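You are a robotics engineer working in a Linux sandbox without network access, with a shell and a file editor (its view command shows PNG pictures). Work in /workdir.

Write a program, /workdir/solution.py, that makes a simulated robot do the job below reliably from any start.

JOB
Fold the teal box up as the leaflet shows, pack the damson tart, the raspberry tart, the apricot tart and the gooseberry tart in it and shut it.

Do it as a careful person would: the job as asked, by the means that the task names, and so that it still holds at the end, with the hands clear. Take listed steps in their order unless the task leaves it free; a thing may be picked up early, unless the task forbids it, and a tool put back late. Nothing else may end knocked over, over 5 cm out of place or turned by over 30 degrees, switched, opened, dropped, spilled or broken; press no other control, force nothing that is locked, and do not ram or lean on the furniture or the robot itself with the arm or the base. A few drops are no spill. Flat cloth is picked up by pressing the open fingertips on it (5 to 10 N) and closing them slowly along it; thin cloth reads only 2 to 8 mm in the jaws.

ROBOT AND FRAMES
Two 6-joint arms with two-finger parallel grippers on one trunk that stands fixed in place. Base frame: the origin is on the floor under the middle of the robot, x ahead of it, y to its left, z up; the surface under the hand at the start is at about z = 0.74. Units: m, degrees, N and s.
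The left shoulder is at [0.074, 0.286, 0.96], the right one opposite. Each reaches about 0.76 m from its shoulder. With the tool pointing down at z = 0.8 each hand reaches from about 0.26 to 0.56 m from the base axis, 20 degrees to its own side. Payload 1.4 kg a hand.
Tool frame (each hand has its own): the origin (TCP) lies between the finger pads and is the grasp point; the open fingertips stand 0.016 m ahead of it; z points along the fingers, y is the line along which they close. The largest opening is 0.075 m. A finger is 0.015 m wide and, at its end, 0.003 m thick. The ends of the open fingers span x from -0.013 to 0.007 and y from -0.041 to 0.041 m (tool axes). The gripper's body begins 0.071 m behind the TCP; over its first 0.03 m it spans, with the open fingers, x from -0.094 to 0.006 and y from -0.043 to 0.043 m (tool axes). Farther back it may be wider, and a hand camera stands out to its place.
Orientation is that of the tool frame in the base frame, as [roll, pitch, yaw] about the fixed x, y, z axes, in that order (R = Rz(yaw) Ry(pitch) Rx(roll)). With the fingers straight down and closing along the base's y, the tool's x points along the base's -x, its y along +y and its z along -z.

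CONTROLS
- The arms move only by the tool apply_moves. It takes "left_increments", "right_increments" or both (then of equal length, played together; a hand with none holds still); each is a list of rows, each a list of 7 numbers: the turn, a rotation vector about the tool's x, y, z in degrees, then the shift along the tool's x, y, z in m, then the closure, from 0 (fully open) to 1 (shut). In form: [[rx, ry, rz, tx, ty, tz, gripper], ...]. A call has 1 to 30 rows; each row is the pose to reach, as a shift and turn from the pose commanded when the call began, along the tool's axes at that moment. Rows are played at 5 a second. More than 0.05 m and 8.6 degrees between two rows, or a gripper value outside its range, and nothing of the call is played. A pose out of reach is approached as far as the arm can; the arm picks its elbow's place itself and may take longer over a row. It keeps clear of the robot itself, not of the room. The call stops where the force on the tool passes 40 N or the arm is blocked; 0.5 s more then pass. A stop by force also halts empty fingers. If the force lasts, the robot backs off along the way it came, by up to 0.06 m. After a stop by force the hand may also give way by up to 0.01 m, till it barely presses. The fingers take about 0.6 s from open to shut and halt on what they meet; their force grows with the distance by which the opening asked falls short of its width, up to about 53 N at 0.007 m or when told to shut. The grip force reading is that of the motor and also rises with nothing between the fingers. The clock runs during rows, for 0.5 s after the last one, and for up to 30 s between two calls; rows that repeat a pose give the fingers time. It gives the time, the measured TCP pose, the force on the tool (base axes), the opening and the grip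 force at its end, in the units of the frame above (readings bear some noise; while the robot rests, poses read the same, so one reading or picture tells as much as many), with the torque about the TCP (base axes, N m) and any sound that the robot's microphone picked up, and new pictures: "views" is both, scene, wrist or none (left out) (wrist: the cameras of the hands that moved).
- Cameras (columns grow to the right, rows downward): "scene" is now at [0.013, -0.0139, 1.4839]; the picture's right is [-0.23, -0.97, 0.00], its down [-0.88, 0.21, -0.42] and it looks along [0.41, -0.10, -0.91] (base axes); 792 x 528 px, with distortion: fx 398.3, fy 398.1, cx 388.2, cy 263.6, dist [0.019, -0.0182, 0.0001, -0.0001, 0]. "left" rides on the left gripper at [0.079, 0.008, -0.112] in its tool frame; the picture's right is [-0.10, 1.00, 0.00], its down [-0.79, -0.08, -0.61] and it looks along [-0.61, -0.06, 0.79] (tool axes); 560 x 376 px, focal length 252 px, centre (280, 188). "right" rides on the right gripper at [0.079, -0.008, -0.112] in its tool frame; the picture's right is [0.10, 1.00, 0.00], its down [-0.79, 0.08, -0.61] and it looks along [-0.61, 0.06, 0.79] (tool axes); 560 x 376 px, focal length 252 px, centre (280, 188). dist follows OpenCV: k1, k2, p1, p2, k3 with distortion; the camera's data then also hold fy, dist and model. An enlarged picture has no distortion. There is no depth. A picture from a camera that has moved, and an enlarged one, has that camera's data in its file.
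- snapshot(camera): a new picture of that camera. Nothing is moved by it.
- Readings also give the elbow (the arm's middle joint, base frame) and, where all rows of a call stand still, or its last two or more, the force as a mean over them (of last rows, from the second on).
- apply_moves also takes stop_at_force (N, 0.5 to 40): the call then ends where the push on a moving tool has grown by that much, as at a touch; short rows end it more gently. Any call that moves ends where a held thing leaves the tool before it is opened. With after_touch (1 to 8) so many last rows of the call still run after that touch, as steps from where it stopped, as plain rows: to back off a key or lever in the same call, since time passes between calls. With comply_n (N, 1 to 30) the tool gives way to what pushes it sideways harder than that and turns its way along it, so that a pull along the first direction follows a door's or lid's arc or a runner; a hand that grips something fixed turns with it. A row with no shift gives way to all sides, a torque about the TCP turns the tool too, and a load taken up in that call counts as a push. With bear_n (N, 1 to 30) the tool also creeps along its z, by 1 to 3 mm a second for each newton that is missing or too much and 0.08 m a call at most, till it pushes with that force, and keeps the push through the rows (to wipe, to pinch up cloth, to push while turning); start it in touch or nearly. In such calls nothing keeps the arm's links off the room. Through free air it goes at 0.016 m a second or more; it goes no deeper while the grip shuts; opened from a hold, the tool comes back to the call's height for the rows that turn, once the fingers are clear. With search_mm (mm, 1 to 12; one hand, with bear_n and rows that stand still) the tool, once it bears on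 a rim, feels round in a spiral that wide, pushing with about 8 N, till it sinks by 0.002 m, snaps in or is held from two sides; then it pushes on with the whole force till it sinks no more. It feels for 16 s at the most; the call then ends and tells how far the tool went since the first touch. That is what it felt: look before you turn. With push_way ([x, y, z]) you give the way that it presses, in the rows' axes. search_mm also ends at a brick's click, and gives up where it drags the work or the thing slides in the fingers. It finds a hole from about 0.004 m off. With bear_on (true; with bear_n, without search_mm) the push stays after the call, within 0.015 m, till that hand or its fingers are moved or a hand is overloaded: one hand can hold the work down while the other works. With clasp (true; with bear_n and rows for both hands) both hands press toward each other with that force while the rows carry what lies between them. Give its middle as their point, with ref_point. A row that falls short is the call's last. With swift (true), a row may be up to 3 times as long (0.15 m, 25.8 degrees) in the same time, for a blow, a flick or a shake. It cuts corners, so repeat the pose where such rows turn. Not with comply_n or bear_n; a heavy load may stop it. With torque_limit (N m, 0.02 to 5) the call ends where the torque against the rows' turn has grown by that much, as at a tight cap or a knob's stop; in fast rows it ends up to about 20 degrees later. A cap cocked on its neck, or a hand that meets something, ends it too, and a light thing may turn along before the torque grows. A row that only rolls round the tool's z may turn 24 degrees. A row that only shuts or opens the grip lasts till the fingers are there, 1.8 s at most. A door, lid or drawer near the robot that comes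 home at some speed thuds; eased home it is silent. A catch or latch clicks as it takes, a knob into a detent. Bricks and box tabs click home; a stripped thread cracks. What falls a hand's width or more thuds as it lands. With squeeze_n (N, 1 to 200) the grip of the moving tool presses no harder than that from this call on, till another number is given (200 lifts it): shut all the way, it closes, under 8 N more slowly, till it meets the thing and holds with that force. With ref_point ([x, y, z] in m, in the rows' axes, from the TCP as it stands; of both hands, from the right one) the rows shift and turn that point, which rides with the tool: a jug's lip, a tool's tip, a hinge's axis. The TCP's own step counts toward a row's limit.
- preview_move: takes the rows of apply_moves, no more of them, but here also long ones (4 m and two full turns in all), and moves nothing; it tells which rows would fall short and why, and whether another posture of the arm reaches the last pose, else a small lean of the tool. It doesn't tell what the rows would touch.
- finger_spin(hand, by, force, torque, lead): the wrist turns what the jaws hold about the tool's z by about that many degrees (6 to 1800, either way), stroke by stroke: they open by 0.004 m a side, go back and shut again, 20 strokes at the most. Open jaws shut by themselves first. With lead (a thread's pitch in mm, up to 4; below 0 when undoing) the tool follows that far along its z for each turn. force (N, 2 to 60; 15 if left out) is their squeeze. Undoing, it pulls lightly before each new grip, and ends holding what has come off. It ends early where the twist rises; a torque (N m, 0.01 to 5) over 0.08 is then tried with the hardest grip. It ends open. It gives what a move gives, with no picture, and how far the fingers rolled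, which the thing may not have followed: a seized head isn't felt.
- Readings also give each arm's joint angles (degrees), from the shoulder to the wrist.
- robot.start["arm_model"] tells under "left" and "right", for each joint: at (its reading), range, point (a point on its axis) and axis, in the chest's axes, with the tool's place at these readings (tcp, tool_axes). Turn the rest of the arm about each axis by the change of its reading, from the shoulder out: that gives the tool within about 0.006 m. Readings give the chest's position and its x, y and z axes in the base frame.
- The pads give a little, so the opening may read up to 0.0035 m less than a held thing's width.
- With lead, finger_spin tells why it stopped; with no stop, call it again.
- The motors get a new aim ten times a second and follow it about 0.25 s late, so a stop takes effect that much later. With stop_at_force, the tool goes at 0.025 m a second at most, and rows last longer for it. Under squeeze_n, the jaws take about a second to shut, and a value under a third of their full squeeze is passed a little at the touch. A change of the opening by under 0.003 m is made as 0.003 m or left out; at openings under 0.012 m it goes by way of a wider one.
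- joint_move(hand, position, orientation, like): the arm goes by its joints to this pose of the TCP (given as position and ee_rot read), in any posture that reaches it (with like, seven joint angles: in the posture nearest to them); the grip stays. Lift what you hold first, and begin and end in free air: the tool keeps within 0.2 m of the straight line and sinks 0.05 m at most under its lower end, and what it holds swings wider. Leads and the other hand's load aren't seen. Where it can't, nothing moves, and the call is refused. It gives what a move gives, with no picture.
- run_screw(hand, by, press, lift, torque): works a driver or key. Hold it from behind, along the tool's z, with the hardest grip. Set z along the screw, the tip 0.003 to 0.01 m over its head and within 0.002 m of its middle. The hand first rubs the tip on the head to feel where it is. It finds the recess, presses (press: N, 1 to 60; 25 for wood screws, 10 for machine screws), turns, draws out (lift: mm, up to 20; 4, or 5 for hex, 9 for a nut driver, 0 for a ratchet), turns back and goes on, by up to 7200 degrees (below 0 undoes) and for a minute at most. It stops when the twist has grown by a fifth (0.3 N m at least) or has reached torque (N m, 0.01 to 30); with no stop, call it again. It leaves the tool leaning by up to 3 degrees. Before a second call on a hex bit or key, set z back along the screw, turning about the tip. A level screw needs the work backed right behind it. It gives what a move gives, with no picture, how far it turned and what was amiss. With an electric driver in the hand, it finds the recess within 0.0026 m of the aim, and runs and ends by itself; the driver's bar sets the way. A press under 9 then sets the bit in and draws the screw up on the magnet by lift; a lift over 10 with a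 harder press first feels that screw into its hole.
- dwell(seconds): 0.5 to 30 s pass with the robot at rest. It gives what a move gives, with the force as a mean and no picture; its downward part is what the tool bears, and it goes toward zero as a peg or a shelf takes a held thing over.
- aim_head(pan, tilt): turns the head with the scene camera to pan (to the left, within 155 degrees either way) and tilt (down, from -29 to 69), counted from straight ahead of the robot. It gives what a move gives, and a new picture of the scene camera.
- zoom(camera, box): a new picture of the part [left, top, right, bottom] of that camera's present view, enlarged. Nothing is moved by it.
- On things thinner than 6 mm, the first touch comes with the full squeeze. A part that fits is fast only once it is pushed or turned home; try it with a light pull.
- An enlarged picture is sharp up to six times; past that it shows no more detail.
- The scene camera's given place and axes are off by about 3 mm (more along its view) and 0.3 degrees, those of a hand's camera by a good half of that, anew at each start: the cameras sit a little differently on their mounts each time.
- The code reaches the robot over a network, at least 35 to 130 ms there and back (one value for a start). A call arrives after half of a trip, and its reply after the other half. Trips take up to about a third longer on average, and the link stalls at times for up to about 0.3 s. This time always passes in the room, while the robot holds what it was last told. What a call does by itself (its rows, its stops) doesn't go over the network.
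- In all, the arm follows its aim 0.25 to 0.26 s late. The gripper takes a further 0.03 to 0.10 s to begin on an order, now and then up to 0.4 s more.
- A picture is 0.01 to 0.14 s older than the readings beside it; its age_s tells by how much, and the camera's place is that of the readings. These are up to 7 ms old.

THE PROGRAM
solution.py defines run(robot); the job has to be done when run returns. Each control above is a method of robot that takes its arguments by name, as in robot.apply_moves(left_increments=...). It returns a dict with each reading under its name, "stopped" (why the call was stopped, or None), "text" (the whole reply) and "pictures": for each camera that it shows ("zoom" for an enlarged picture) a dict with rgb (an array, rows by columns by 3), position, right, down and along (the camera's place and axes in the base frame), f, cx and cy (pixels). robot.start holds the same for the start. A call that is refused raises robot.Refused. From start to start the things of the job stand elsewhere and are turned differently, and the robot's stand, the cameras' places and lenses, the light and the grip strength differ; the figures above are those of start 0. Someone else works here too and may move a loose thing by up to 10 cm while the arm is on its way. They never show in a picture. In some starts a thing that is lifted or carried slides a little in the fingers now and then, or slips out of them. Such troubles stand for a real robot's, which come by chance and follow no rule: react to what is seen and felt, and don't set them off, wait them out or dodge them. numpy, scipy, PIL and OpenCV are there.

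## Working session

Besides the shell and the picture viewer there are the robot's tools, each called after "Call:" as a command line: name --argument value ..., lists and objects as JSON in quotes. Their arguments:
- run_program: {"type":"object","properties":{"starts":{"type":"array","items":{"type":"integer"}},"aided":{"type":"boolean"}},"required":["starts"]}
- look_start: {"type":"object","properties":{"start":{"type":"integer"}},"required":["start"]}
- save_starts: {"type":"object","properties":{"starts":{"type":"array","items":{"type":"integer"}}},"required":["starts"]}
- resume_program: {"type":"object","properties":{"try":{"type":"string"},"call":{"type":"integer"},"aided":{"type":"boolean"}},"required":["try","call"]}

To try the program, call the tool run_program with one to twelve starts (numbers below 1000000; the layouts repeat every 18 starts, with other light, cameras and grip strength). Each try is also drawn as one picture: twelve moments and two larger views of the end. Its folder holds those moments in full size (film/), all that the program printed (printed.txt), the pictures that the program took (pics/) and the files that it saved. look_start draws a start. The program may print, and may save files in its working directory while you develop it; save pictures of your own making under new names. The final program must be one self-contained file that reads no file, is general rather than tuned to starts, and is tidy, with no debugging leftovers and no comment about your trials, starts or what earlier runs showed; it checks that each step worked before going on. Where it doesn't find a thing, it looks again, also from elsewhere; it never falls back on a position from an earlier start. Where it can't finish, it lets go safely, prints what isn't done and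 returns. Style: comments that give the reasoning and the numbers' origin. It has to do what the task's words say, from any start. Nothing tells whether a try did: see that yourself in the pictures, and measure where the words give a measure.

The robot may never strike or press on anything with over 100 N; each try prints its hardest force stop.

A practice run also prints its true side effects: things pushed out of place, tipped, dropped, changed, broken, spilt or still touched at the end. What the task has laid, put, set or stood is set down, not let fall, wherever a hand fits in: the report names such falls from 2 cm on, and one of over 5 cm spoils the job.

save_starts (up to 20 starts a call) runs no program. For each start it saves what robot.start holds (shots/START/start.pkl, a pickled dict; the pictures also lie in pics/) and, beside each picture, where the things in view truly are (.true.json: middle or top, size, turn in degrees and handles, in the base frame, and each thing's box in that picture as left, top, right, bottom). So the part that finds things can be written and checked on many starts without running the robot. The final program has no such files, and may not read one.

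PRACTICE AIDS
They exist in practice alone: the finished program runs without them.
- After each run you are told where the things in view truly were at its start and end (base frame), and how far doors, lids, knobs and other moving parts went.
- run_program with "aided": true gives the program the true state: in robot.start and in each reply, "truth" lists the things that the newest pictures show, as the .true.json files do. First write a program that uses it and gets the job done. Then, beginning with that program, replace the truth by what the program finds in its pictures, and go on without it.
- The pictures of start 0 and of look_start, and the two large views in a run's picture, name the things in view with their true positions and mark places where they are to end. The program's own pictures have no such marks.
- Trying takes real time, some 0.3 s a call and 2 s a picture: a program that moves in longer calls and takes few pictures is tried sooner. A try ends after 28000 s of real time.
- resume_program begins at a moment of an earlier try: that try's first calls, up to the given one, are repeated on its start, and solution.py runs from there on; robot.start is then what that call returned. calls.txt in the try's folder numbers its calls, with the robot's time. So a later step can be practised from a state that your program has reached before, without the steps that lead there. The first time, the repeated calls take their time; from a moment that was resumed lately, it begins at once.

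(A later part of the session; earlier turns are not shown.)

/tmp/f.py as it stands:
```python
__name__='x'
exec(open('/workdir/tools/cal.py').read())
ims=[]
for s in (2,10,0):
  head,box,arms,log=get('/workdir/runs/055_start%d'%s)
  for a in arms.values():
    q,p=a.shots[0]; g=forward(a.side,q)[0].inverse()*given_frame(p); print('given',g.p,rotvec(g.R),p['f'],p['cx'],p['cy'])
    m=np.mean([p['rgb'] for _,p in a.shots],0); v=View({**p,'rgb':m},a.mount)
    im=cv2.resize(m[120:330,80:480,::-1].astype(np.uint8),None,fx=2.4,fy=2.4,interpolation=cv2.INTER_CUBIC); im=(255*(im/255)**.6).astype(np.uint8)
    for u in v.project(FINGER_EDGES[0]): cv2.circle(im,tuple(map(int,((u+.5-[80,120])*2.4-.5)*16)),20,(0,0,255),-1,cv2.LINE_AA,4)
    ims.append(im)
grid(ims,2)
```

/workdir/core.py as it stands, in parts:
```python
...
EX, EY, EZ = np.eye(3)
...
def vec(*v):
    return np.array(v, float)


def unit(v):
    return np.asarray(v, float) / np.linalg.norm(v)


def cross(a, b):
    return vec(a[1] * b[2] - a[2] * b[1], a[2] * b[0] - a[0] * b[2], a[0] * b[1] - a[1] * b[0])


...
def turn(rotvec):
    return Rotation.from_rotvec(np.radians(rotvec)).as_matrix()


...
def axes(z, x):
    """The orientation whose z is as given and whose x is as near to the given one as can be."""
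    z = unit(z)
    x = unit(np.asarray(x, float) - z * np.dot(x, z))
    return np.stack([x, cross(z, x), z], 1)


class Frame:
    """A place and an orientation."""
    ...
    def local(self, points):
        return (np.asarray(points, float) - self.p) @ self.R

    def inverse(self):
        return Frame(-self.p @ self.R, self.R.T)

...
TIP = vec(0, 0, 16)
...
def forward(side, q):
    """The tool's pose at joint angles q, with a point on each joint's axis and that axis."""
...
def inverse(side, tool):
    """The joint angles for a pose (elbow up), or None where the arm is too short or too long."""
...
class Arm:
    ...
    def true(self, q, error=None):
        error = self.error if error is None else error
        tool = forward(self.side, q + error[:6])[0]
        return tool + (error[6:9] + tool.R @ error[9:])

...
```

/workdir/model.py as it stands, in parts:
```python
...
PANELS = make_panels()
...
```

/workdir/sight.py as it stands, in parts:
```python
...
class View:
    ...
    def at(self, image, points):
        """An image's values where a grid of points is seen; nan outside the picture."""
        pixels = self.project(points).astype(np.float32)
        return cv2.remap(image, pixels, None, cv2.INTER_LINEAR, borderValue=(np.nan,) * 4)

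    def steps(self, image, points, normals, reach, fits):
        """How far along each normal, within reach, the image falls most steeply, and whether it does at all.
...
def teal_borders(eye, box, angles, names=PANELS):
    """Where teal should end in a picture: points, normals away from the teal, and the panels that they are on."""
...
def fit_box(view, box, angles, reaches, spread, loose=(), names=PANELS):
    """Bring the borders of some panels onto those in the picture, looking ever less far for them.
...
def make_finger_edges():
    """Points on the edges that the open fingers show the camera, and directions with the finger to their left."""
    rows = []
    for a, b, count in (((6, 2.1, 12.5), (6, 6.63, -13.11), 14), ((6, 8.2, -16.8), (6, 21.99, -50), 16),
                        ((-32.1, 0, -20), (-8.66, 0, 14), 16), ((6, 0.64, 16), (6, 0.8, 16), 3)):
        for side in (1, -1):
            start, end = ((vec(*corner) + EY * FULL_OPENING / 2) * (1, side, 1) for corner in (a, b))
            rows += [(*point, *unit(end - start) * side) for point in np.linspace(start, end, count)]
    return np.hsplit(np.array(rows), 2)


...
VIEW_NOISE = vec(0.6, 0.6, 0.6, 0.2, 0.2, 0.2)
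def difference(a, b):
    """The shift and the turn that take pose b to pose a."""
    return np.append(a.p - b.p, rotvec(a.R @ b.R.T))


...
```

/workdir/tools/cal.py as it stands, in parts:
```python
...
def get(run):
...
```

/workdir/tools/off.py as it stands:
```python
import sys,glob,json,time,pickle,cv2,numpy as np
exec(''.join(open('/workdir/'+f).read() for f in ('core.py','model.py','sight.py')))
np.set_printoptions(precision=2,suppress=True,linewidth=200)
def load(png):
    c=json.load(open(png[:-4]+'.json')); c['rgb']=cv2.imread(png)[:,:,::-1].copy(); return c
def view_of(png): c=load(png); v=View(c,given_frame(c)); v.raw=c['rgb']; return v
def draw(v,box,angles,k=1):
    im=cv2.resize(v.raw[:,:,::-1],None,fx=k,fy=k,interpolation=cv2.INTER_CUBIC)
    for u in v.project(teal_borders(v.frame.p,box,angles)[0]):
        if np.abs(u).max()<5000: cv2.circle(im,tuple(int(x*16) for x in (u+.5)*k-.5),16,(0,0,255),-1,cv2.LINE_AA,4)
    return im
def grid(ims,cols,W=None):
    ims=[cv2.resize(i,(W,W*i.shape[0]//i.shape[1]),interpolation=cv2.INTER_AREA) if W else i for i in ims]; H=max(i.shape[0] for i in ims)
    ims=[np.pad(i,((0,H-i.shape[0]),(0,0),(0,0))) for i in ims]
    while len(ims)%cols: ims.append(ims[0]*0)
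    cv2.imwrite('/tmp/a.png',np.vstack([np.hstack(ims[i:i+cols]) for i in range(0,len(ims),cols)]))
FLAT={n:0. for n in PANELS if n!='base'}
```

View /tmp/a.png

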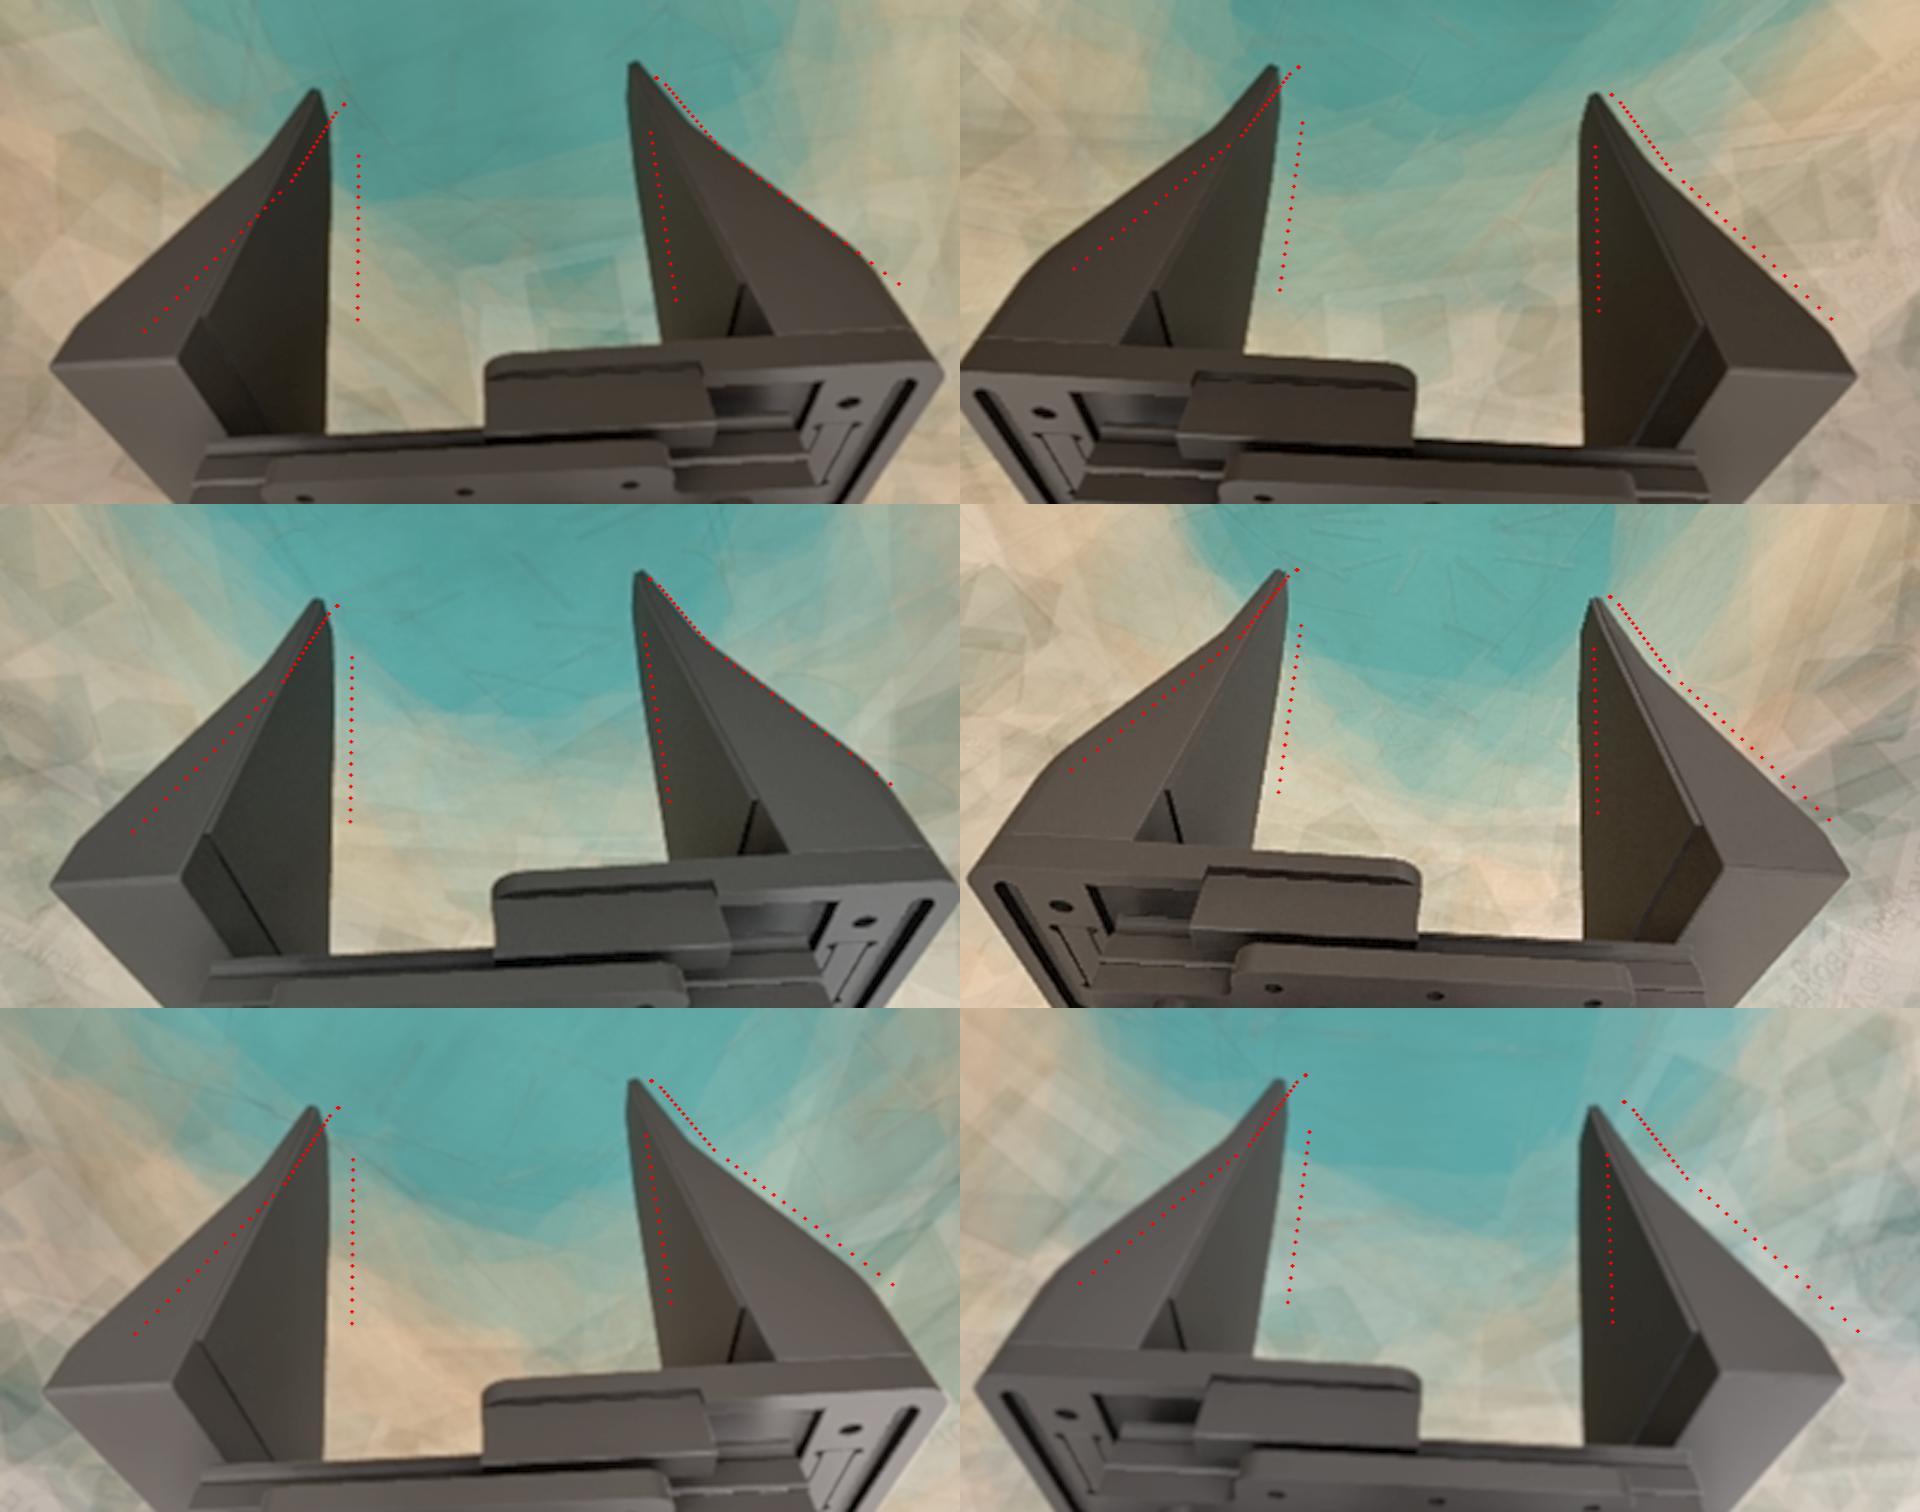

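```bash
cd /workdir && sed -i 's/rows += \[(\*point, \*unit(end - start) \* side) for/rows += [(*point, *unit(start - end) * side) for/' sight.py && python3 /tmp/f.py
```

```text
/workdir/runs/055_start2 box [431.92  59.15] 5.6 [431.83  59.13] 5.59 truth [0.435, 0.058, 0.741] head err [-0.41  4.04  0.1 ] [ 0.27  0.03 -0.02]
  left 12 3.2s mount [  77.05    9.22 -113.33] err [ 0.61  0.42  0.58  1.86  1.35  0.99  9.86  1.62  3.38  1.53  0.26 -0.66] rms 1.09
  right 11 3.4s mount [  77.6    -6.26 -112.06] err [  1.02   0.72  -0.5   -2.99   4.94   1.81 -16.24   4.86   2.69   2.55   0.96  -1.86] rms 1.51
given [  80.13    5.96 -111.75] [-28.41 -31.4   91.8 ] 251.7 280.0 188.0
given [  77.41   -8.67 -112.45] [-30.56 -27.78  81.01] 251.7 280.0 188.0
/workdir/runs/055_start10 box [317.1  325.67] 18.9 [317.24 326.01] 18.99 truth [0.314, 0.326, 0.741] head err [-2.36 -1.05  3.52] [-0.08  0.08 -0.05]
  left 12 3.0s mount [  77.47    7.87 -111.67] err [-0.17  0.21  1.4  -2.13  0.34  3.69  5.14  1.48  2.7   1.16 -0.19 -5.09] rms 0.84
  right 12 3.2s mount [  79.05   -6.89 -114.68] err [ 0.09  1.51 -0.22  0.51  1.25 -1.42  4.83  1.5   6.81  2.06  0.14 -1.26] rms 0.89
given [  79.78    6.32 -111.76] [-28.41 -31.27  91.74] 251.7 280.0 188.0
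given [  77.58   -8.84 -112.65] [-30.48 -27.81  81.12] 251.7 280.0 188.0
/workdir/runs/055_start0 box [365.78 126.82] 37.18 [366.11 127.1 ] 37.02 truth [0.368, 0.126, 0.741] head err [4.56 2.84 2.1 ] [ 0.17 -0.31  0.18]
  left 12 3.0s mount [  78.47    9.47 -111.5 ] err [-0.17  0.08  0.92 -2.63  0.4  -1.51 -6.4  -1.66  2.44  0.96 -0.42 -3.09] rms 1.1
  right 11 3.1s mount [  80.15   -7.34 -114.19] err [-0.04  0.86  0.38 -1.69  1.24  3.73 -7.88 -3.68  6.28  1.44  0.86  0.59] rms 1.42
given [  79.98    5.65 -111.75] [-28.56 -31.38  91.81] 251.7 280.0 188.0
given [  77.35   -9.01 -112.78] [-30.66 -27.66  81.21] 251.7 280.0 188.0
```

View /tmp/a.png

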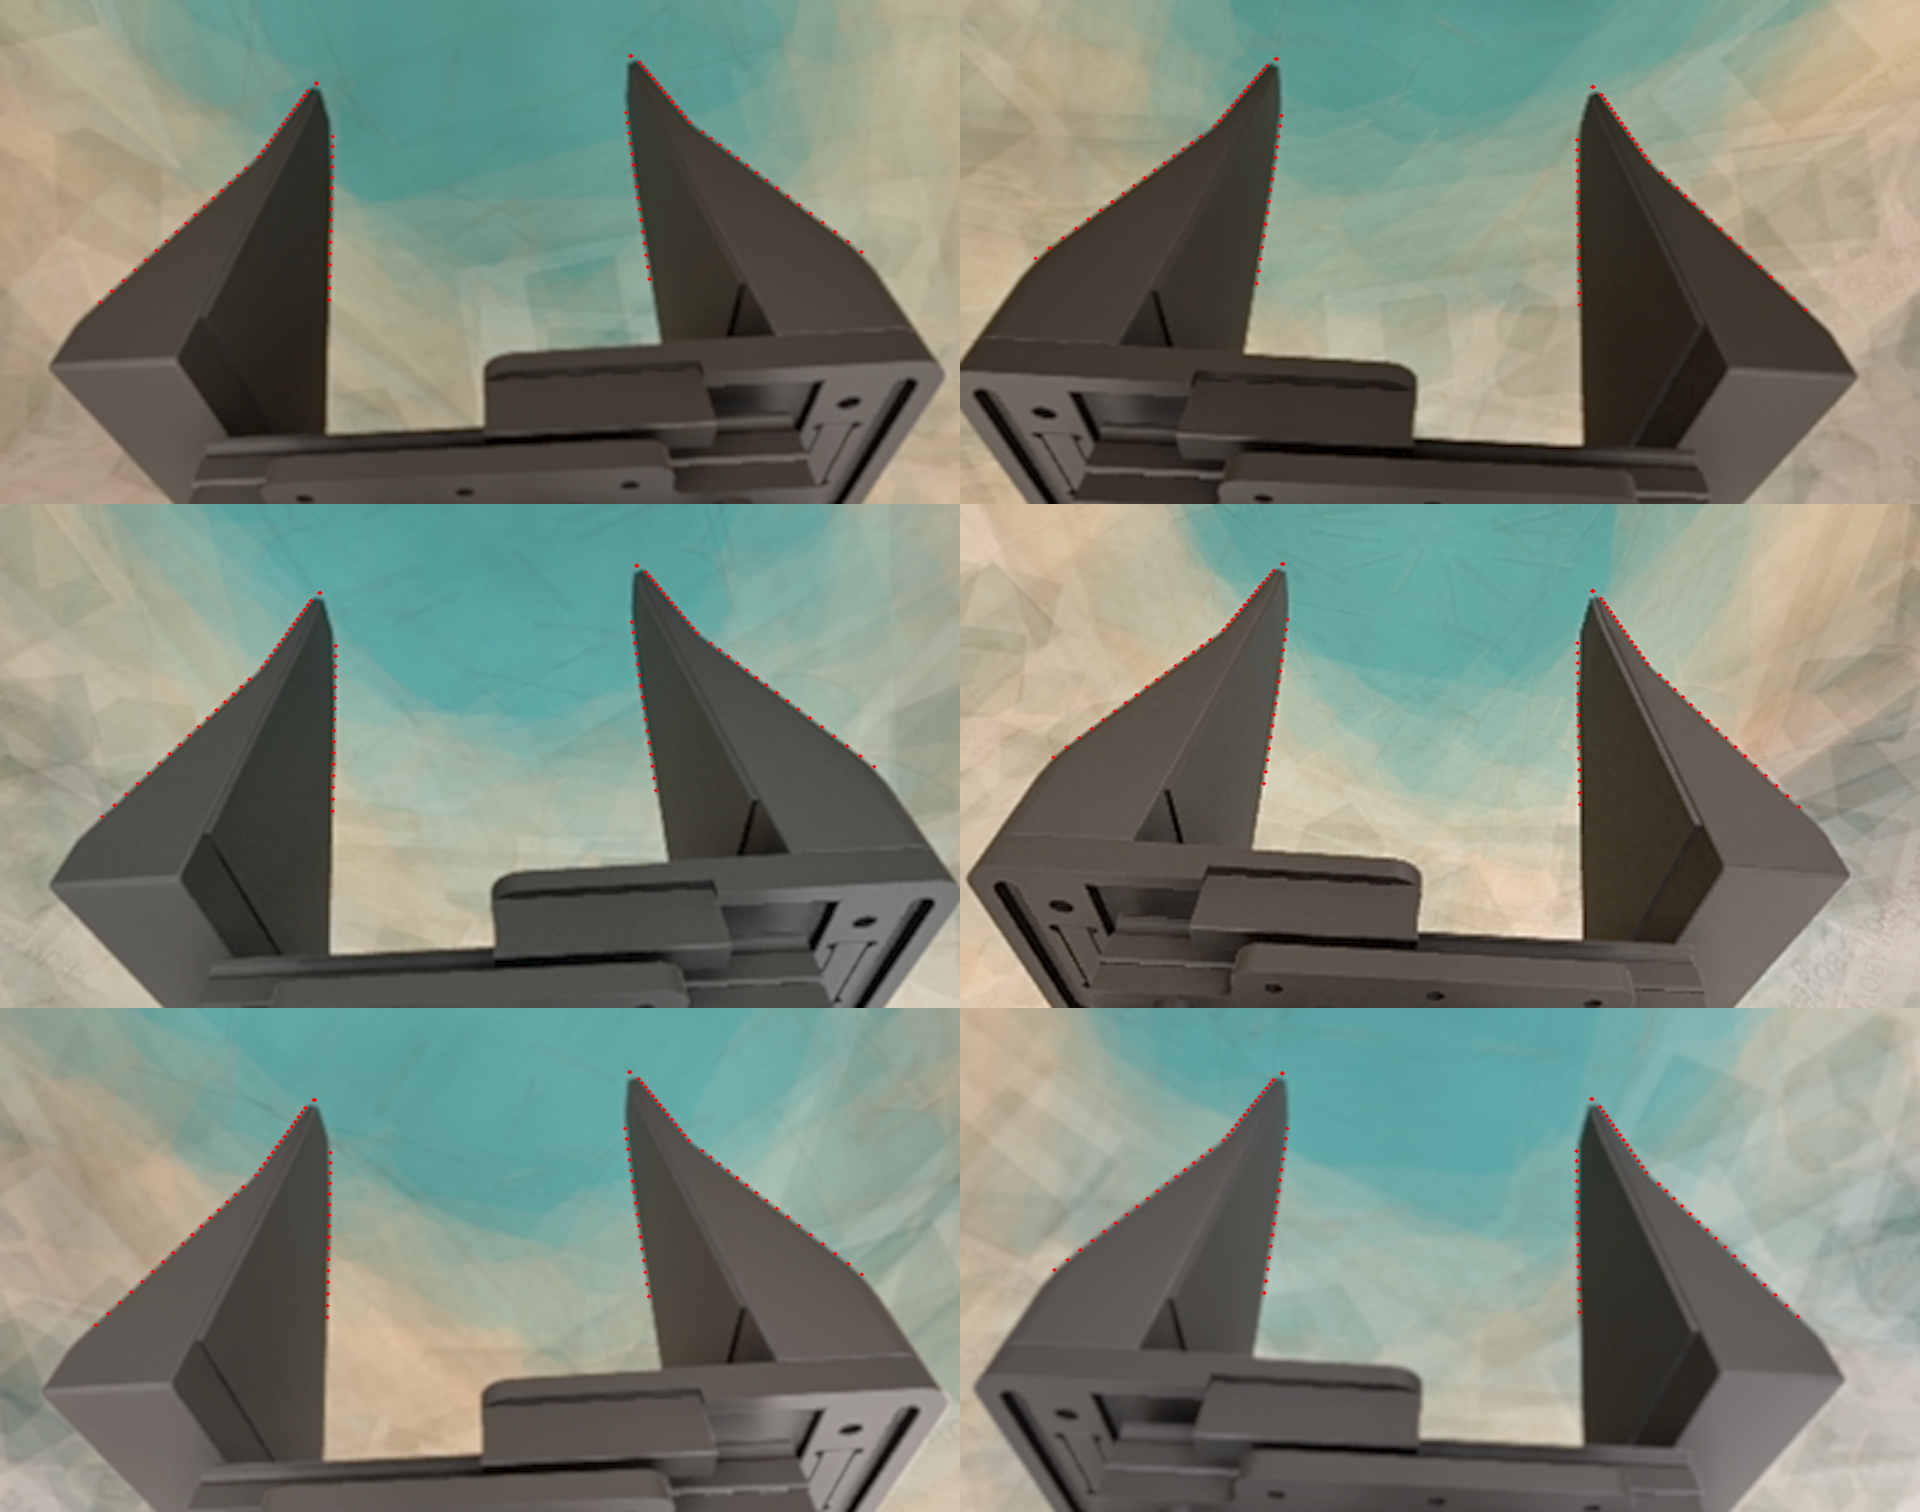

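```bash
cd /workdir && cat > /tmp/g.py <<'EOF'
__name__='x'
exec(open('/workdir/tools/cal.py').read())
D=[]
for s in (2,3,10,12,0,8):
  head,box,arms,log=get('/workdir/runs/055_start%d'%s)
  for a in arms.values():
    rows=[]
    for (q,p),v in zip(a.shots,a.dbg[2]):
        v.frame=a.true(q)*a.mount; seen,_,cert=fit_box(v,box,{},(5,3,2,2,1.5),vec(30,30,15,4,4,4))
        X=a.true(q).inverse()*seen
        rows.append(dict(q=q,Xp=X.p,XR=X.R,cert=cert,dist=np.linalg.norm(seen.p-v.frame.p)))
    D.append(dict(s=s,side=a.side,rows=rows,bp=box.p,bR=box.R,err=a.error,mp=a.mount.p,mR=a.mount.R))
pickle.dump(D,open('/tmp/D.pkl','wb'))
EOF
python3 /tmp/g.py
cat > /tmp/h.py <<'EOF'
exec(open('/workdir/tools/off.py').read())
D=pickle.load(open('/tmp/D.pkl','rb'))
def grav(side,q):
    tool,P,A=forward(side,q); W=-EZ
    def tq(c,n): t=(A*np.cross(c-P,W)).sum(1)/1000; t[n:]=0; return t
    return tq(tool((-30,0,-110)),6), tq((P[2]+P[3])/2,3)+tq((P[1]+P[2])/2,2)
for d in D:
    for i,r in enumerate(d['rows']):
        r['g']=grav(d['side'],r['q']); r['X']=Frame(r['Xp'],r['XR']); T=forward(d['side'],r['q'])[0]
        lever=np.eye(6); lever[:3,3:]=np.radians(np.cross(np.eye(3),T.R@r['Xp'])).T
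        r['W']=np.linalg.inv(np.linalg.cholesky(4*np.linalg.inv(r['cert'])+lever@np.diag(VIEW_NOISE**2)@lever.T))
        r['dir']=np.sign(r['q']-(d['rows'][i-1]['q'] if i else vec(-72,10,80,75,90,0)))
def fit(per,com,show=True):
    N={'off':6,'base':3,'tool':3,'tilt':2,'sag':5,'sag2':2,'scale':1,'back':6,'gain':6,'trot':3,'gsign':5,'len':3}
    S={'off':4,'base':10,'tool':4,'tilt':1,'sag':10,'sag2':10,'scale':1,'back':1,'gain':2,'trot':2,'gsign':1,'len':3}
    sp=np.concatenate([[S[k]]*N[k] for k in per]); sc=np.concatenate([[S[k]]*N[k] for k in com]+[[]])
    def unpack(x,ks):
        o={};i=0
        for k in ks: o[k]=x[i:i+N[k]]; i+=N[k]
        return o
    def res(d,xp,xc):
        P={k:np.zeros(n) for k,n in N.items()}
        for o in (unpack(xp,per),unpack(xc,com)):
            for k,v in o.items(): P[k]=P[k]+v
        out=[];raw=[]
        for r in d['rows']:
            q=r['q']+P['off']+np.r_[0,P['sag']]*r['g'][0]+np.r_[0,P['sag2'],0,0,0]*r['g'][1]+P['back']*r['dir']+P['gain']*(r['q']-(0,30,80,40,90,0))/100+np.r_[0,P['gsign']]*np.tanh(r['g'][0]/.01)
            T,J,_=forward(d['side'],q); T=T+(P['len']@np.array([unit(J[2]-J[1]),unit(J[3]-J[2]),unit(J[4]-J[3])])); T=Frame(T.p+P['base']+T.R@P['tool'],T.R@turn(P['trot']*(d['side'],1,d['side'])))
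            F=Frame((60,300*d['side'],960)); T=F*Frame(R=turn((*P['tilt'],0)))*F.inverse()*T
            X=Frame(d['mp']+(r['Xp']-d['mp'])*(1+P['scale']/100),r['XR']); e=difference(T*X,Frame(d['bp'],d['bR'])); out.append(r['W']@e); raw.append(e)
        return np.array(out),np.array(raw)
    xs=[np.zeros(len(sp)) for d in D]; xc=np.zeros(len(sc)); n,m=len(sp),len(sc)
    for it in range(4):
        A=[];b=[]
        for k,(d,x) in enumerate(zip(D,xs)):
            r0=res(d,x,xc)[0].ravel(); J=np.zeros((len(r0),n*len(D)+m))
            for j in range(n): J[:,k*n+j]=(res(d,x+.05*np.eye(n)[j],xc)[0].ravel()-r0)/.05
            for j in range(m): J[:,n*len(D)+j]=(res(d,x,xc+.05*np.eye(m)[j])[0].ravel()-r0)/.05
            w=1/np.sqrt(1+(r0/3)**2) if it>1 else np.ones(len(r0)); A.append(J*w[:,None]); b.append(-r0*w)
        s=np.r_[np.tile(sp,len(D)),sc]; x=np.r_[np.concatenate(xs),xc]
        x=x+np.linalg.lstsq(np.vstack(A+[np.diag(1/s)]),np.concatenate(b+[-x/s]),rcond=None)[0]; xs=np.split(x[:n*len(D)],len(D)); xc=x[n*len(D):]
    R=[res(d,x,xc) for d,x in zip(D,xs)]
    print(per,com,'rms %.2f'%np.sqrt(np.mean([r[0]**2 for r in R])),'raw',np.sqrt(np.mean([r[1]**2 for r in R],(0,1))),unpack(xc,com))
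    if show: print(np.array(xs))
    return R
fit(['off','base','tool'],[])
for c in (['tool'],['tool','sag','sag2'],['tool','scale'],['tool','back'],['tool','gain'],['tool','gsign'],['tool','trot'],['tool','len']): fit(['off','base'],c,False)
for p in ('tilt','sag','gain','trot','scale','len'): fit(['off','base',p],['tool'],False)
EOF
python3 /tmp/h.py
```

```text
/workdir/runs/055_start2 box [431.92  59.15] 5.6 [431.83  59.13] 5.59 truth [0.435, 0.058, 0.741] head err [-0.41  4.04  0.1 ] [ 0.27  0.03 -0.02]
  left 12 2.9s mount [  77.05    9.22 -113.33] err [ 0.61  0.42  0.58  1.86  1.35  0.99  9.86  1.62  3.38  1.53  0.26 -0.66] rms 1.09
  right 11 3.3s mount [  77.6    -6.26 -112.06] err [  1.02   0.72  -0.5   -2.99   4.94   1.81 -16.24   4.86   2.69   2.55   0.96  -1.86] rms 1.51
/workdir/runs/055_start3 box [516.91 296.66] -12.12 [517.36 296.43] -12.06 truth [0.518, 0.296, 0.741] head err [-4.37  2.75  5.59] [ 0.24  0.21 -0.12]
  left 12 3.1s mount [  77.37    5.85 -111.74] err [-0.64 -0.29  0.88 -1.16 -1.29 -0.74 -2.06 -0.21  3.02  1.06 -0.02  1.77] rms 0.67
  right 12 3.2s mount [  75.84   -7.56 -111.86] err [ -0.27   0.55  -0.63  -2.31  -0.5    1.05 -13.66   0.24  -0.34   1.3    0.06  -4.59] rms 0.67
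/workdir/runs/055_start10 box [317.1  325.67] 18.9 [317.24 326.01] 18.99 truth [0.314, 0.326, 0.741] head err [-2.36 -1.05  3.52] [-0.08  0.08 -0.05]
  left 12 3.0s mount [  77.47    7.87 -111.67] err [-0.17  0.21  1.4  -2.13  0.34  3.69  5.14  1.48  2.7   1.16 -0.19 -5.09] rms 0.84
  right 12 2.9s mount [  79.05   -6.89 -114.68] err [ 0.09  1.51 -0.22  0.51  1.25 -1.42  4.83  1.5   6.81  2.06  0.14 -1.26] rms 0.89
/workdir/runs/055_start12 box [436.27 336.12] -5.31 [436.62 336.16] -5.21 truth [0.434, 0.338, 0.741] head err [-3.21 -3.11  1.82] [-0.17  0.16 -0.09]
  left 12 3.1s mount [  78.2    10.88 -112.82] err [ 0.02 -0.4   1.97 -3.36  0.56 -0.15  0.63 -3.95  6.1   1.97  1.05 -1.4 ] rms 0.84
  right 12 3.1s mount [  79.91   -7.31 -111.54] err [ 0.69  0.54 -0.37  2.36  3.98 -2.87  5.23  6.54 -1.03  2.13 -0.11 -0.14] rms 0.84
/workdir/runs/055_start0 box [365.78 126.82] 37.18 [366.11 127.1 ] 37.02 truth [0.368, 0.126, 0.741] head err [4.56 2.84 2.1 ] [ 0.17 -0.31  0.18]
  left 12 3.0s mount [  78.47    9.47 -111.5 ] err [-0.17  0.08  0.92 -2.63  0.4  -1.51 -6.4  -1.66  2.44  0.96 -0.42 -3.09] rms 1.1
  right 11 2.9s mount [  80.15   -7.34 -114.19] err [-0.04  0.86  0.38 -1.69  1.24  3.73 -7.88 -3.68  6.28  1.44  0.86  0.59] rms 1.42
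/workdir/runs/055_start8 box [387.14  36.44] -1.65 [387.57  36.3 ] -1.67 truth [0.388, 0.035, 0.741] head err [0.09 5.85 2.33] [ 0.39  0.   -0.  ]
  left 11 3.2s mount [  76.95    8.35 -111.26] err [-0.59  1.03  0.78  1.06 -0.05  0.98 10.15 -0.99  3.68  1.36 -0.16 -2.99] rms 1.19
  right 11 3.1s mount [  77.82   -7.93 -112.61] err [ 0.84  0.79  0.64 -0.03  1.6  -1.72  8.01  2.92  5.25  1.76 -0.28 -2.54] rms 1.09
['off', 'base', 'tool'] [] rms 1.04 raw [0.94 1.35 0.91 0.27 0.44 0.2 ] {}
[[  0.64   0.38   0.55   1.91   1.36   0.99   9.79   1.9    3.14   1.55   0.29  -0.53]
 [  1.05   0.8   -0.63  -2.95   4.98   1.83 -16.85   4.18   3.23   2.22   0.84  -1.01]
 [ -0.61  -0.29   0.89  -1.16  -1.29  -0.72  -2.     0.08   3.09   1.05   0.03   1.79]
 [ -0.27   0.53  -0.57  -2.36  -0.49   1.05 -13.48   0.36  -0.27   1.34   0.12  -4.75]
 [ -0.21   0.18   1.49  -2.21   0.34   3.64   5.28   1.33   2.78   1.13  -0.2   -5.22]
 [  0.13   1.48  -0.16   0.49   1.27  -1.38   5.31   1.53   6.85   2.12   0.2   -1.36]
 [  0.02  -0.4    2.01  -3.38   0.54  -0.15   0.77  -3.83   6.45   1.9    1.06  -1.21]
 [  0.7    0.54  -0.42   2.4    3.99  -2.85   5.38   6.52  -1.39   2.13  -0.05  -0.35]
 [ -0.12   0.07   0.75  -2.46   0.41  -1.46  -6.84  -1.14   1.96   1.08  -0.21  -2.81]
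 [  0.     0.93   0.51  -1.84   1.23   3.8   -7.24  -3.62   7.25   1.59   0.88   0.31]
 [ -0.62   0.94   0.79   1.08  -0.02   0.93   9.86  -1.11   3.43   1.33  -0.17  -2.8 ]
 [  0.84   0.78   0.58   0.02   1.6   -1.74   7.88   2.85   4.91   1.82  -0.35  -2.63]]
['off', 'base'] ['tool'] rms 1.11 raw [1.04 1.45 0.96 0.28 0.45 0.2 ] {'tool': array([ 1.68,  0.18, -1.62])}
['off', 'base'] ['tool', 'sag', 'sag2'] rms 0.96 raw [0.94 1.2  0.9  0.26 0.44 0.2 ] {'tool': array([ 1.78,  0.12, -0.61]), 'sag': array([1.  , 2.04, 7.45, 4.08, 4.58]), 'sag2': array([1.37, 1.39])}
['off', 'base'] ['tool', 'scale'] rms 1.02 raw [1.03 1.1  0.99 0.27 0.43 0.2 ] {'tool': array([ 2.97,  0.19, -4.72]), 'scale': array([1.37])}
['off', 'base'] ['tool', 'back'] rms 1.04 raw [1.   1.33 0.95 0.27 0.43 0.19] {'tool': array([ 1.69,  0.2 , -1.75]), 'back': array([-0.07, -0.04, -0.05, -0.08,  0.01, -0.01])}
['off', 'base'] ['tool', 'gain'] rms 0.98 raw [1.   1.11 0.93 0.27 0.42 0.21] {'tool': array([ 1.33,  0.16, -3.62]), 'gain': array([-0.47, -0.51, -1.52, -1.77,  0.2 ,  0.04])}
['off', 'base'] ['tool', 'gsign'] rms 1.05 raw [0.96 1.41 0.92 0.26 0.42 0.2 ] {'tool': array([ 1.88,  0.19, -0.05]), 'gsign': array([ 0.32, -0.02,  0.24,  0.05,  0.06])}
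['off', 'base'] ['tool', 'trot'] rms 1.09 raw [1.04 1.43 0.93 0.26 0.45 0.21] {'tool': array([ 1.83,  0.18, -1.65]), 'trot': array([-0.02, -0.12,  0.06])}
['off', 'base'] ['tool', 'len'] rms 0.97 raw [0.96 1.06 0.92 0.27 0.44 0.2 ] {'tool': array([ 1.27,  0.1 , -3.89]), 'len': array([-2.03, -4.51, -4.42])}
['off', 'base', 'tilt'] ['tool'] rms 0.88 raw [0.93 1.27 0.78 0.26 0.42 0.18] {'tool': array([ 1.37,  0.08, -2.14])}
['off', 'base', 'sag'] ['tool'] rms 0.89 raw [0.86 1.08 0.85 0.25 0.44 0.19] {'tool': array([ 1.73,  0.1 , -0.72])}
['off', 'base', 'gain'] ['tool'] rms 0.88 raw [0.9  0.99 0.87 0.26 0.42 0.19] {'tool': array([ 1.38,  0.16, -3.17])}
['off', 'base', 'trot'] ['tool'] rms 1.03 raw [1.   1.39 0.87 0.22 0.43 0.18] {'tool': array([ 1.87,  0.19, -1.6 ])}
['off', 'base', 'scale'] ['tool'] rms 1.00 raw [0.96 1.08 0.97 0.28 0.43 0.2 ] {'tool': array([ 2.75,  0.19, -4.52])}
['off', 'base', 'len'] ['tool'] rms 0.93 raw [0.87 1.01 0.88 0.27 0.43 0.2 ] {'tool': array([ 1.38,  0.1 , -3.21])}
```

```bash
cd /workdir && python3 - <<'EOF'
s=open('/tmp/h.py').read()
s=s[:s.index("fit(['off','base','tool'],[])")]
s=s.replace("    if show: print(np.array(xs))\n    return R","""    if show: print(np.array(xs)); print('mean raw',np.mean([r[1] for r in R],(0,1)))
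    out=[]
    for d,x in zip(D,xs):
        rows=[]
        for p,R_ in WORK:
            q=inverse(d['side'],Frame(p*vec(1,1 if d['side']==1 else -.3,1),R_)); rows.append(dict(q=q,g=grav(d['side'],q),dir=np.zeros(6),X=None,Xp=d['mp']*1,XR=np.eye(3),W=np.eye(6)))
        dd=dict(d,rows=rows,bp=np.zeros(3),bR=np.eye(3),mp=TIP); [r.update(Xp=TIP) for r in rows]
        out.append(res(dd,x,xc)[1][:,:3])
    return np.array(out)""")
s+="""
WORK=[(vec(350,230,760),axes(-EZ,-EX)),(vec(450,230,770),axes(vec(-.5,0,-1),EY)),(vec(300,230,770),axes(vec(.6,0,-1),-EY))]
a=fit(['off','base','tool'],[],False)
for per,com in [(['off','base','tilt'],['tool','sag','sag2','back']),(['off','base','tilt'],['tool','sag','sag2','back','scale']),(['off','base','tilt','len'],['tool','sag','sag2','back']),(['off','base','tilt','gain'],['tool','sag','sag2','back']),(['off','base','tilt','sag'],['tool','sag','sag2','back']),(['off','base','tilt','sag','gain','len','trot'],['tool','sag','sag2','back'])]:
    b=fit(per,com,per[-1]=='tilt' and com[-1]=='back'); print('   diff mean',(b-a).mean(0).ravel(),'std',(b-a).std(0).ravel())
"""
open('/tmp/h2.py','w').write(s)
EOF
python3 /tmp/h2.py
```

```text
['off', 'base', 'tool'] [] rms 1.04 raw [0.94 1.35 0.91 0.27 0.44 0.2 ] {}
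['off', 'base', 'tilt'] ['tool', 'sag', 'sag2', 'back'] rms 0.72 raw [0.83 0.98 0.66 0.22 0.39 0.16] {'tool': array([ 1.73,  0.01, -1.16]), 'sag': array([0.21, 0.43, 7.16, 8.7 , 1.33]), 'sag2': array([1.1 , 2.45]), 'back': array([-0.07, -0.02, -0.02, -0.03, -0.01, -0.  ])}
[[  0.56   0.29  -0.2    2.62   1.28   0.92   8.71   0.86  -2.58  -0.14  -0.96]
 [  1.34   0.72  -1.08  -2.23   4.45   2.34 -15.82   4.23  -4.37   0.19  -1.75]
 [ -0.59   0.11  -0.24  -0.28  -1.31  -0.77  -1.61  -0.08  -3.19   0.01  -1.02]
 [ -0.31  -0.36  -1.24  -2.65  -0.87   1.25 -14.73  -1.77   1.27  -0.44  -0.12]
 [ -0.1   -0.12  -0.31  -0.17   0.39   3.74   2.46   1.62  -1.34  -0.04  -0.61]
 [  0.46   0.26   0.03   0.49   0.48  -0.66   8.93   1.39  -0.02  -0.09  -1.14]
 [ -0.12  -0.31   0.57  -2.05   0.7   -0.35  -0.94  -4.35   0.73  -0.15  -0.83]
 [  1.04   0.47  -1.04   2.64   3.53  -2.23   8.39   5.44  -8.63   0.49  -1.25]
 [ -0.2    0.07  -0.51  -1.13   0.18  -1.54  -8.83  -1.36  -2.13   0.04  -0.93]
 [  0.18   0.35  -0.13  -0.78   0.12   4.27  -5.04  -2.72  -3.1    0.01  -1.61]
 [ -0.56   0.18  -0.17   2.25  -0.32   1.06   8.31  -1.07  -2.59   0.31  -0.83]
 [  0.66   0.44   0.04   0.63   1.45  -1.92   6.82   3.75   1.08   0.38  -0.75]]
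mean raw [-0.09 -0.01 -0.06  0.03 -0.05 -0.02]
   diff mean [ 3.09  0.73  0.36  2.24  1.04  0.63  3.64  0.71 -1.92] std [1.47 1.69 0.65 2.8  1.72 1.49 1.09 1.76 1.22]
['off', 'base', 'tilt'] ['tool', 'sag', 'sag2', 'back', 'scale'] rms 0.71 raw [0.83 0.94 0.66 0.21 0.39 0.16] {'tool': array([ 2.27,  0.03, -2.16]), 'sag': array([0.55, 0.53, 6.42, 7.43, 0.7 ]), 'sag2': array([0.64, 1.02]), 'back': array([-0.06, -0.02, -0.01, -0.03, -0.  , -0.01]), 'scale': array([0.56])}
   diff mean [ 2.24  0.52  1.69  2.44  1.32  1.96  2.41 -0.04 -0.62] std [1.49 1.35 0.74 2.79 1.49 1.51 1.13 1.27 1.33]
['off', 'base', 'tilt', 'len'] ['tool', 'sag', 'sag2', 'back'] rms 0.68 raw [0.78 0.91 0.64 0.21 0.39 0.15] {'tool': array([ 1.64,  0.01, -2.13]), 'sag': array([ 1.15, -0.26,  6.18,  7.85,  0.98]), 'sag2': array([0.2 , 0.62]), 'back': array([-0.07, -0.02, -0.01, -0.02, -0.  , -0.  ])}
   diff mean [ 2.55  0.74  0.87  1.79  1.22  1.25  2.82  0.44 -1.57] std [1.3  1.73 0.8  2.3  1.9  1.68 1.27 1.49 1.3 ]
['off', 'base', 'tilt', 'gain'] ['tool', 'sag', 'sag2', 'back'] rms 0.65 raw [0.77 0.86 0.63 0.2  0.38 0.15] {'tool': array([ 1.75,  0.04, -1.83]), 'sag': array([ 0.85, -0.29,  8.14, 10.04, -1.87]), 'sag2': array([0.21, 0.15]), 'back': array([-0.06, -0.03, -0.01, -0.02, -0.01, -0.01])}
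   diff mean [ 2.59  0.42  0.61  1.96  0.8   1.16  2.58 -0.08 -1.68] std [1.53 1.26 0.6  2.37 1.75 1.79 1.13 1.14 1.11]
['off', 'base', 'tilt', 'sag'] ['tool', 'sag', 'sag2', 'back'] rms 0.66 raw [0.72 0.91 0.66 0.21 0.39 0.14] {'tool': array([ 1.73, -0.02, -1.27]), 'sag': array([ 2.24, -1.71,  6.49,  7.99,  0.98]), 'sag2': array([-0.14,  3.76]), 'back': array([-0.07, -0.03, -0.01, -0.02, -0.01, -0.  ])}
   diff mean [ 2.57  0.08  0.78  2.08  0.58  1.26  3.21 -0.12 -1.84] std [1.23 0.98 0.74 2.32 1.61 1.82 1.79 1.03 1.44]
['off', 'base', 'tilt', 'sag', 'gain', 'len', 'trot'] ['tool', 'sag', 'sag2', 'back'] rms 0.56 raw [0.69 0.81 0.58 0.15 0.33 0.12] {'tool': array([ 1.67,  0.04, -2.34]), 'sag': array([ 1.09, -0.39,  5.14,  4.28,  1.48]), 'sag2': array([0.43, 1.19]), 'back': array([-0.06, -0.02, -0.01, -0.03, -0.02, -0.02])}
   diff mean [ 2.25  0.47  1.16  1.5   1.08  1.8   2.79 -0.   -1.09] std [1.17 1.38 0.91 2.21 1.87 2.11 1.73 1.5  1.5 ]
```

```bash
cd /workdir && cat > /tmp/i.py <<'EOF'
__name__='x'
exec(open('/workdir/tools/cal.py').read())
E=[]
for s in (2,3,10,12,0,8):
  head,box,arms,log=get('/workdir/runs/055_start%d'%s)
  for k,a in enumerate(arms.values()):
    for (q,p),v in zip(a.shots,a.dbg[2]):
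        v.frame=a.true(q)*a.mount; seen=fit_box(v,box,{},(5,3,2,2,1.5),vec(30,30,15,4,4,4))[0]
        P,N,O=teal_borders(v.frame.p,seen,{}); ok=np.isfinite(v.at(v.teal,P[:,None])[:,0]); P,N,O=P[ok],N[ok],O[ok]
        off,f,pix=v.steps(v.greener,P,N,2,lambda i,o:(v.at(v.teal,i)>.7)&(v.at(v.teal,o)<.5))
        E.append(dict(s=s,k=k,q=q,P=seen.local(P[f]),N=N[f]@seen.R,off=off[f],pix=pix[f],O=O[f],cp=seen.local(v.frame.p),cR=seen.R.T@v.frame.R,mp=a.mount.p,mR=a.mount.R,bp=box.p,bR=box.R))
pickle.dump(E,open('/tmp/E.pkl','wb'))
EOF
python3 /tmp/i.py >/dev/null
cat > /tmp/j.py <<'EOF'
exec(open('/workdir/tools/off.py').read())
E=pickle.load(open('/tmp/E.pkl','rb'))
edges=[(n,np.array(o[i]),np.array(o[(i+1)%len(o)])) for n,(_,_,_,o) in PANELS.items() for i in range(len(o))]
def edge_of(p,n):
    return min((abs((b-a)[0]*(p[1]-a[1])-(b-a)[1]*(p[0]-a[0]))/np.linalg.norm(b-a)+max(0,-(p[:2]-a)@unit(b-a),(p[:2]-b)@unit(b-a)),i) for i,(m,a,b) in enumerate(edges) if m==n)[1]
def key(i):
    n,a,b=edges[i]; m=(a+b)/2; return (n.rstrip('LR'),round(abs(m[0]),1),round(m[1],1))
keys=sorted({key(i) for i in range(len(edges))}); memo={}
def run(use):
    A=0;B=0;cnt=np.zeros(len(keys)); tot=[]
    for e in E:
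        if 'id' not in e: e['id']=[memo.setdefault((n,*p[:2].round(1)),None) or edge_of(p,n) for p,n in zip(e['P'],e['O'])]
        out=np.array([[ (edges[i][2]-edges[i][1])[1],-(edges[i][2]-edges[i][1])[0],0] for i in e['id']]); out/=np.linalg.norm(out,axis=1)[:,None]
        S=np.zeros((len(out),len(keys))); kk=[keys.index(key(i)) for i in e['id']]; S[np.arange(len(out)),kk]=(out*e['N']).sum(1); np.add.at(cnt,kk,1)
        facing=((e['cp']-e['P'])*out).sum(1)>0
        L=(e['P']-e['cp'])@e['cR']; r2=(L[:,:2]**2).sum(1)/L[:,2]**2; rad=((e['N']@e['cR'])[:,:2]*L[:,:2]).sum(1)
        C=np.c_[e['pix']*facing,e['pix']*~facing,e['N'][:,2]*facing,rad/100,rad*r2/100,S]*np.r_[use[:5],[use[5]]*len(keys)]
        J=np.c_[e['N'],np.radians(np.cross(e['P'],e['N']))]; w=1/np.hypot(e['pix']*.4,e['off']); J*=w[:,None]; C*=w[:,None]; r=e['off']*w
        Q=np.eye(len(r))-J@np.linalg.pinv(J); A=A+C.T@Q@C; B=B+C.T@Q@r; tot.append((Q@C,Q@r))
    x=np.linalg.solve(A+np.eye(len(B))*np.r_[[.01]*5,[4]*len(keys)],B); print(use,'rms %.3f'%np.sqrt(np.mean(np.concatenate([r-C@x for C,r in tot])**2)),x[:5])
    return x,cnt
for use in ([0]*6,[1,1,0,0,0,0],[1,1,1,0,0,0],[1,1,1,1,1,0],[1,1,0,0,0,1],[1,1,1,1,1,1]): x,cnt=run(use)
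print([(k,round(v,2),int(c)) for k,v,c in zip(keys,x[5:],cnt) if c>100])
EOF
python3 /tmp/j.py | sed 's/np.float64//g'
```

```text
[0, 0, 0, 0, 0, 0] rms 0.483 [0. 0. 0. 0. 0.]
[1, 1, 0, 0, 0, 0] rms 0.431 [-0.28 -0.27  0.    0.    0.  ]
[1, 1, 1, 0, 0, 0] rms 0.423 [-0.42 -0.35 -0.68  0.    0.  ]
[1, 1, 1, 1, 1, 0] rms 0.421 [-0.43 -0.37 -0.7   0.25  0.01]
[1, 1, 0, 0, 0, 1] rms 0.355 [-0.44 -0.36  0.    0.    0.  ]
[1, 1, 1, 1, 1, 1] rms 0.341 [-0.68 -0.58 -0.86  0.25 -0.01]
[(('back', (81.5), (110.8)), (0.07), 1122), (('bear', (84.5), (110.7)), (0.43), 1357), (('bear', (101.2), (138.2)), (0.54), 881), (('bear', (122.8), (128.4)), (-0.1), 547), (('bear', (127.7), (100.8)), (-0.21), 1083), (('fear', (84.2), (-112.8)), (0.06), 248), (('fear', (101.0), (-142.3)), (0.44), 866), (('fear', (122.8), (-132.4)), (-0.12), 610), (('fear', (127.7), (-102.8)), (-0.16), 1158), (('flap', (0.0), (337.0)), (0.0), 557), (('flap', (66.8), (317.5)), (-0.41), 465), (('inner', (0.0), (-186.8)), (0.14), 494), (('inner', (44.8), (-189.8)), (0.12), 612), (('inner', (69.5), (-186.8)), (0.09), 227), (('inner', (77.5), (-164.1)), (-0.08), 1218), (('lid', (77.7), (216.5)), (0.13), 184), (('side', (129.7), (0.0)), (-0.28), 5998), (('top', (79.0), (-138.1)), (-0.06), 152), (('wing', (80.9), (141.9)), (0.84), 148), (('wing', (89.0), (144.5)), (-0.01), 152), (('wing', (96.9), (282.5)), (0.41), 503), (('wing', (97.5), (151.0)), (-0.7), 279), (('wing', (106.0), (162.0)), (-0.9), 402), (('wing', (113.5), (176.8)), (-0.27), 378), (('wing', (117.0), (230.0)), (-0.04), 1577)]
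```

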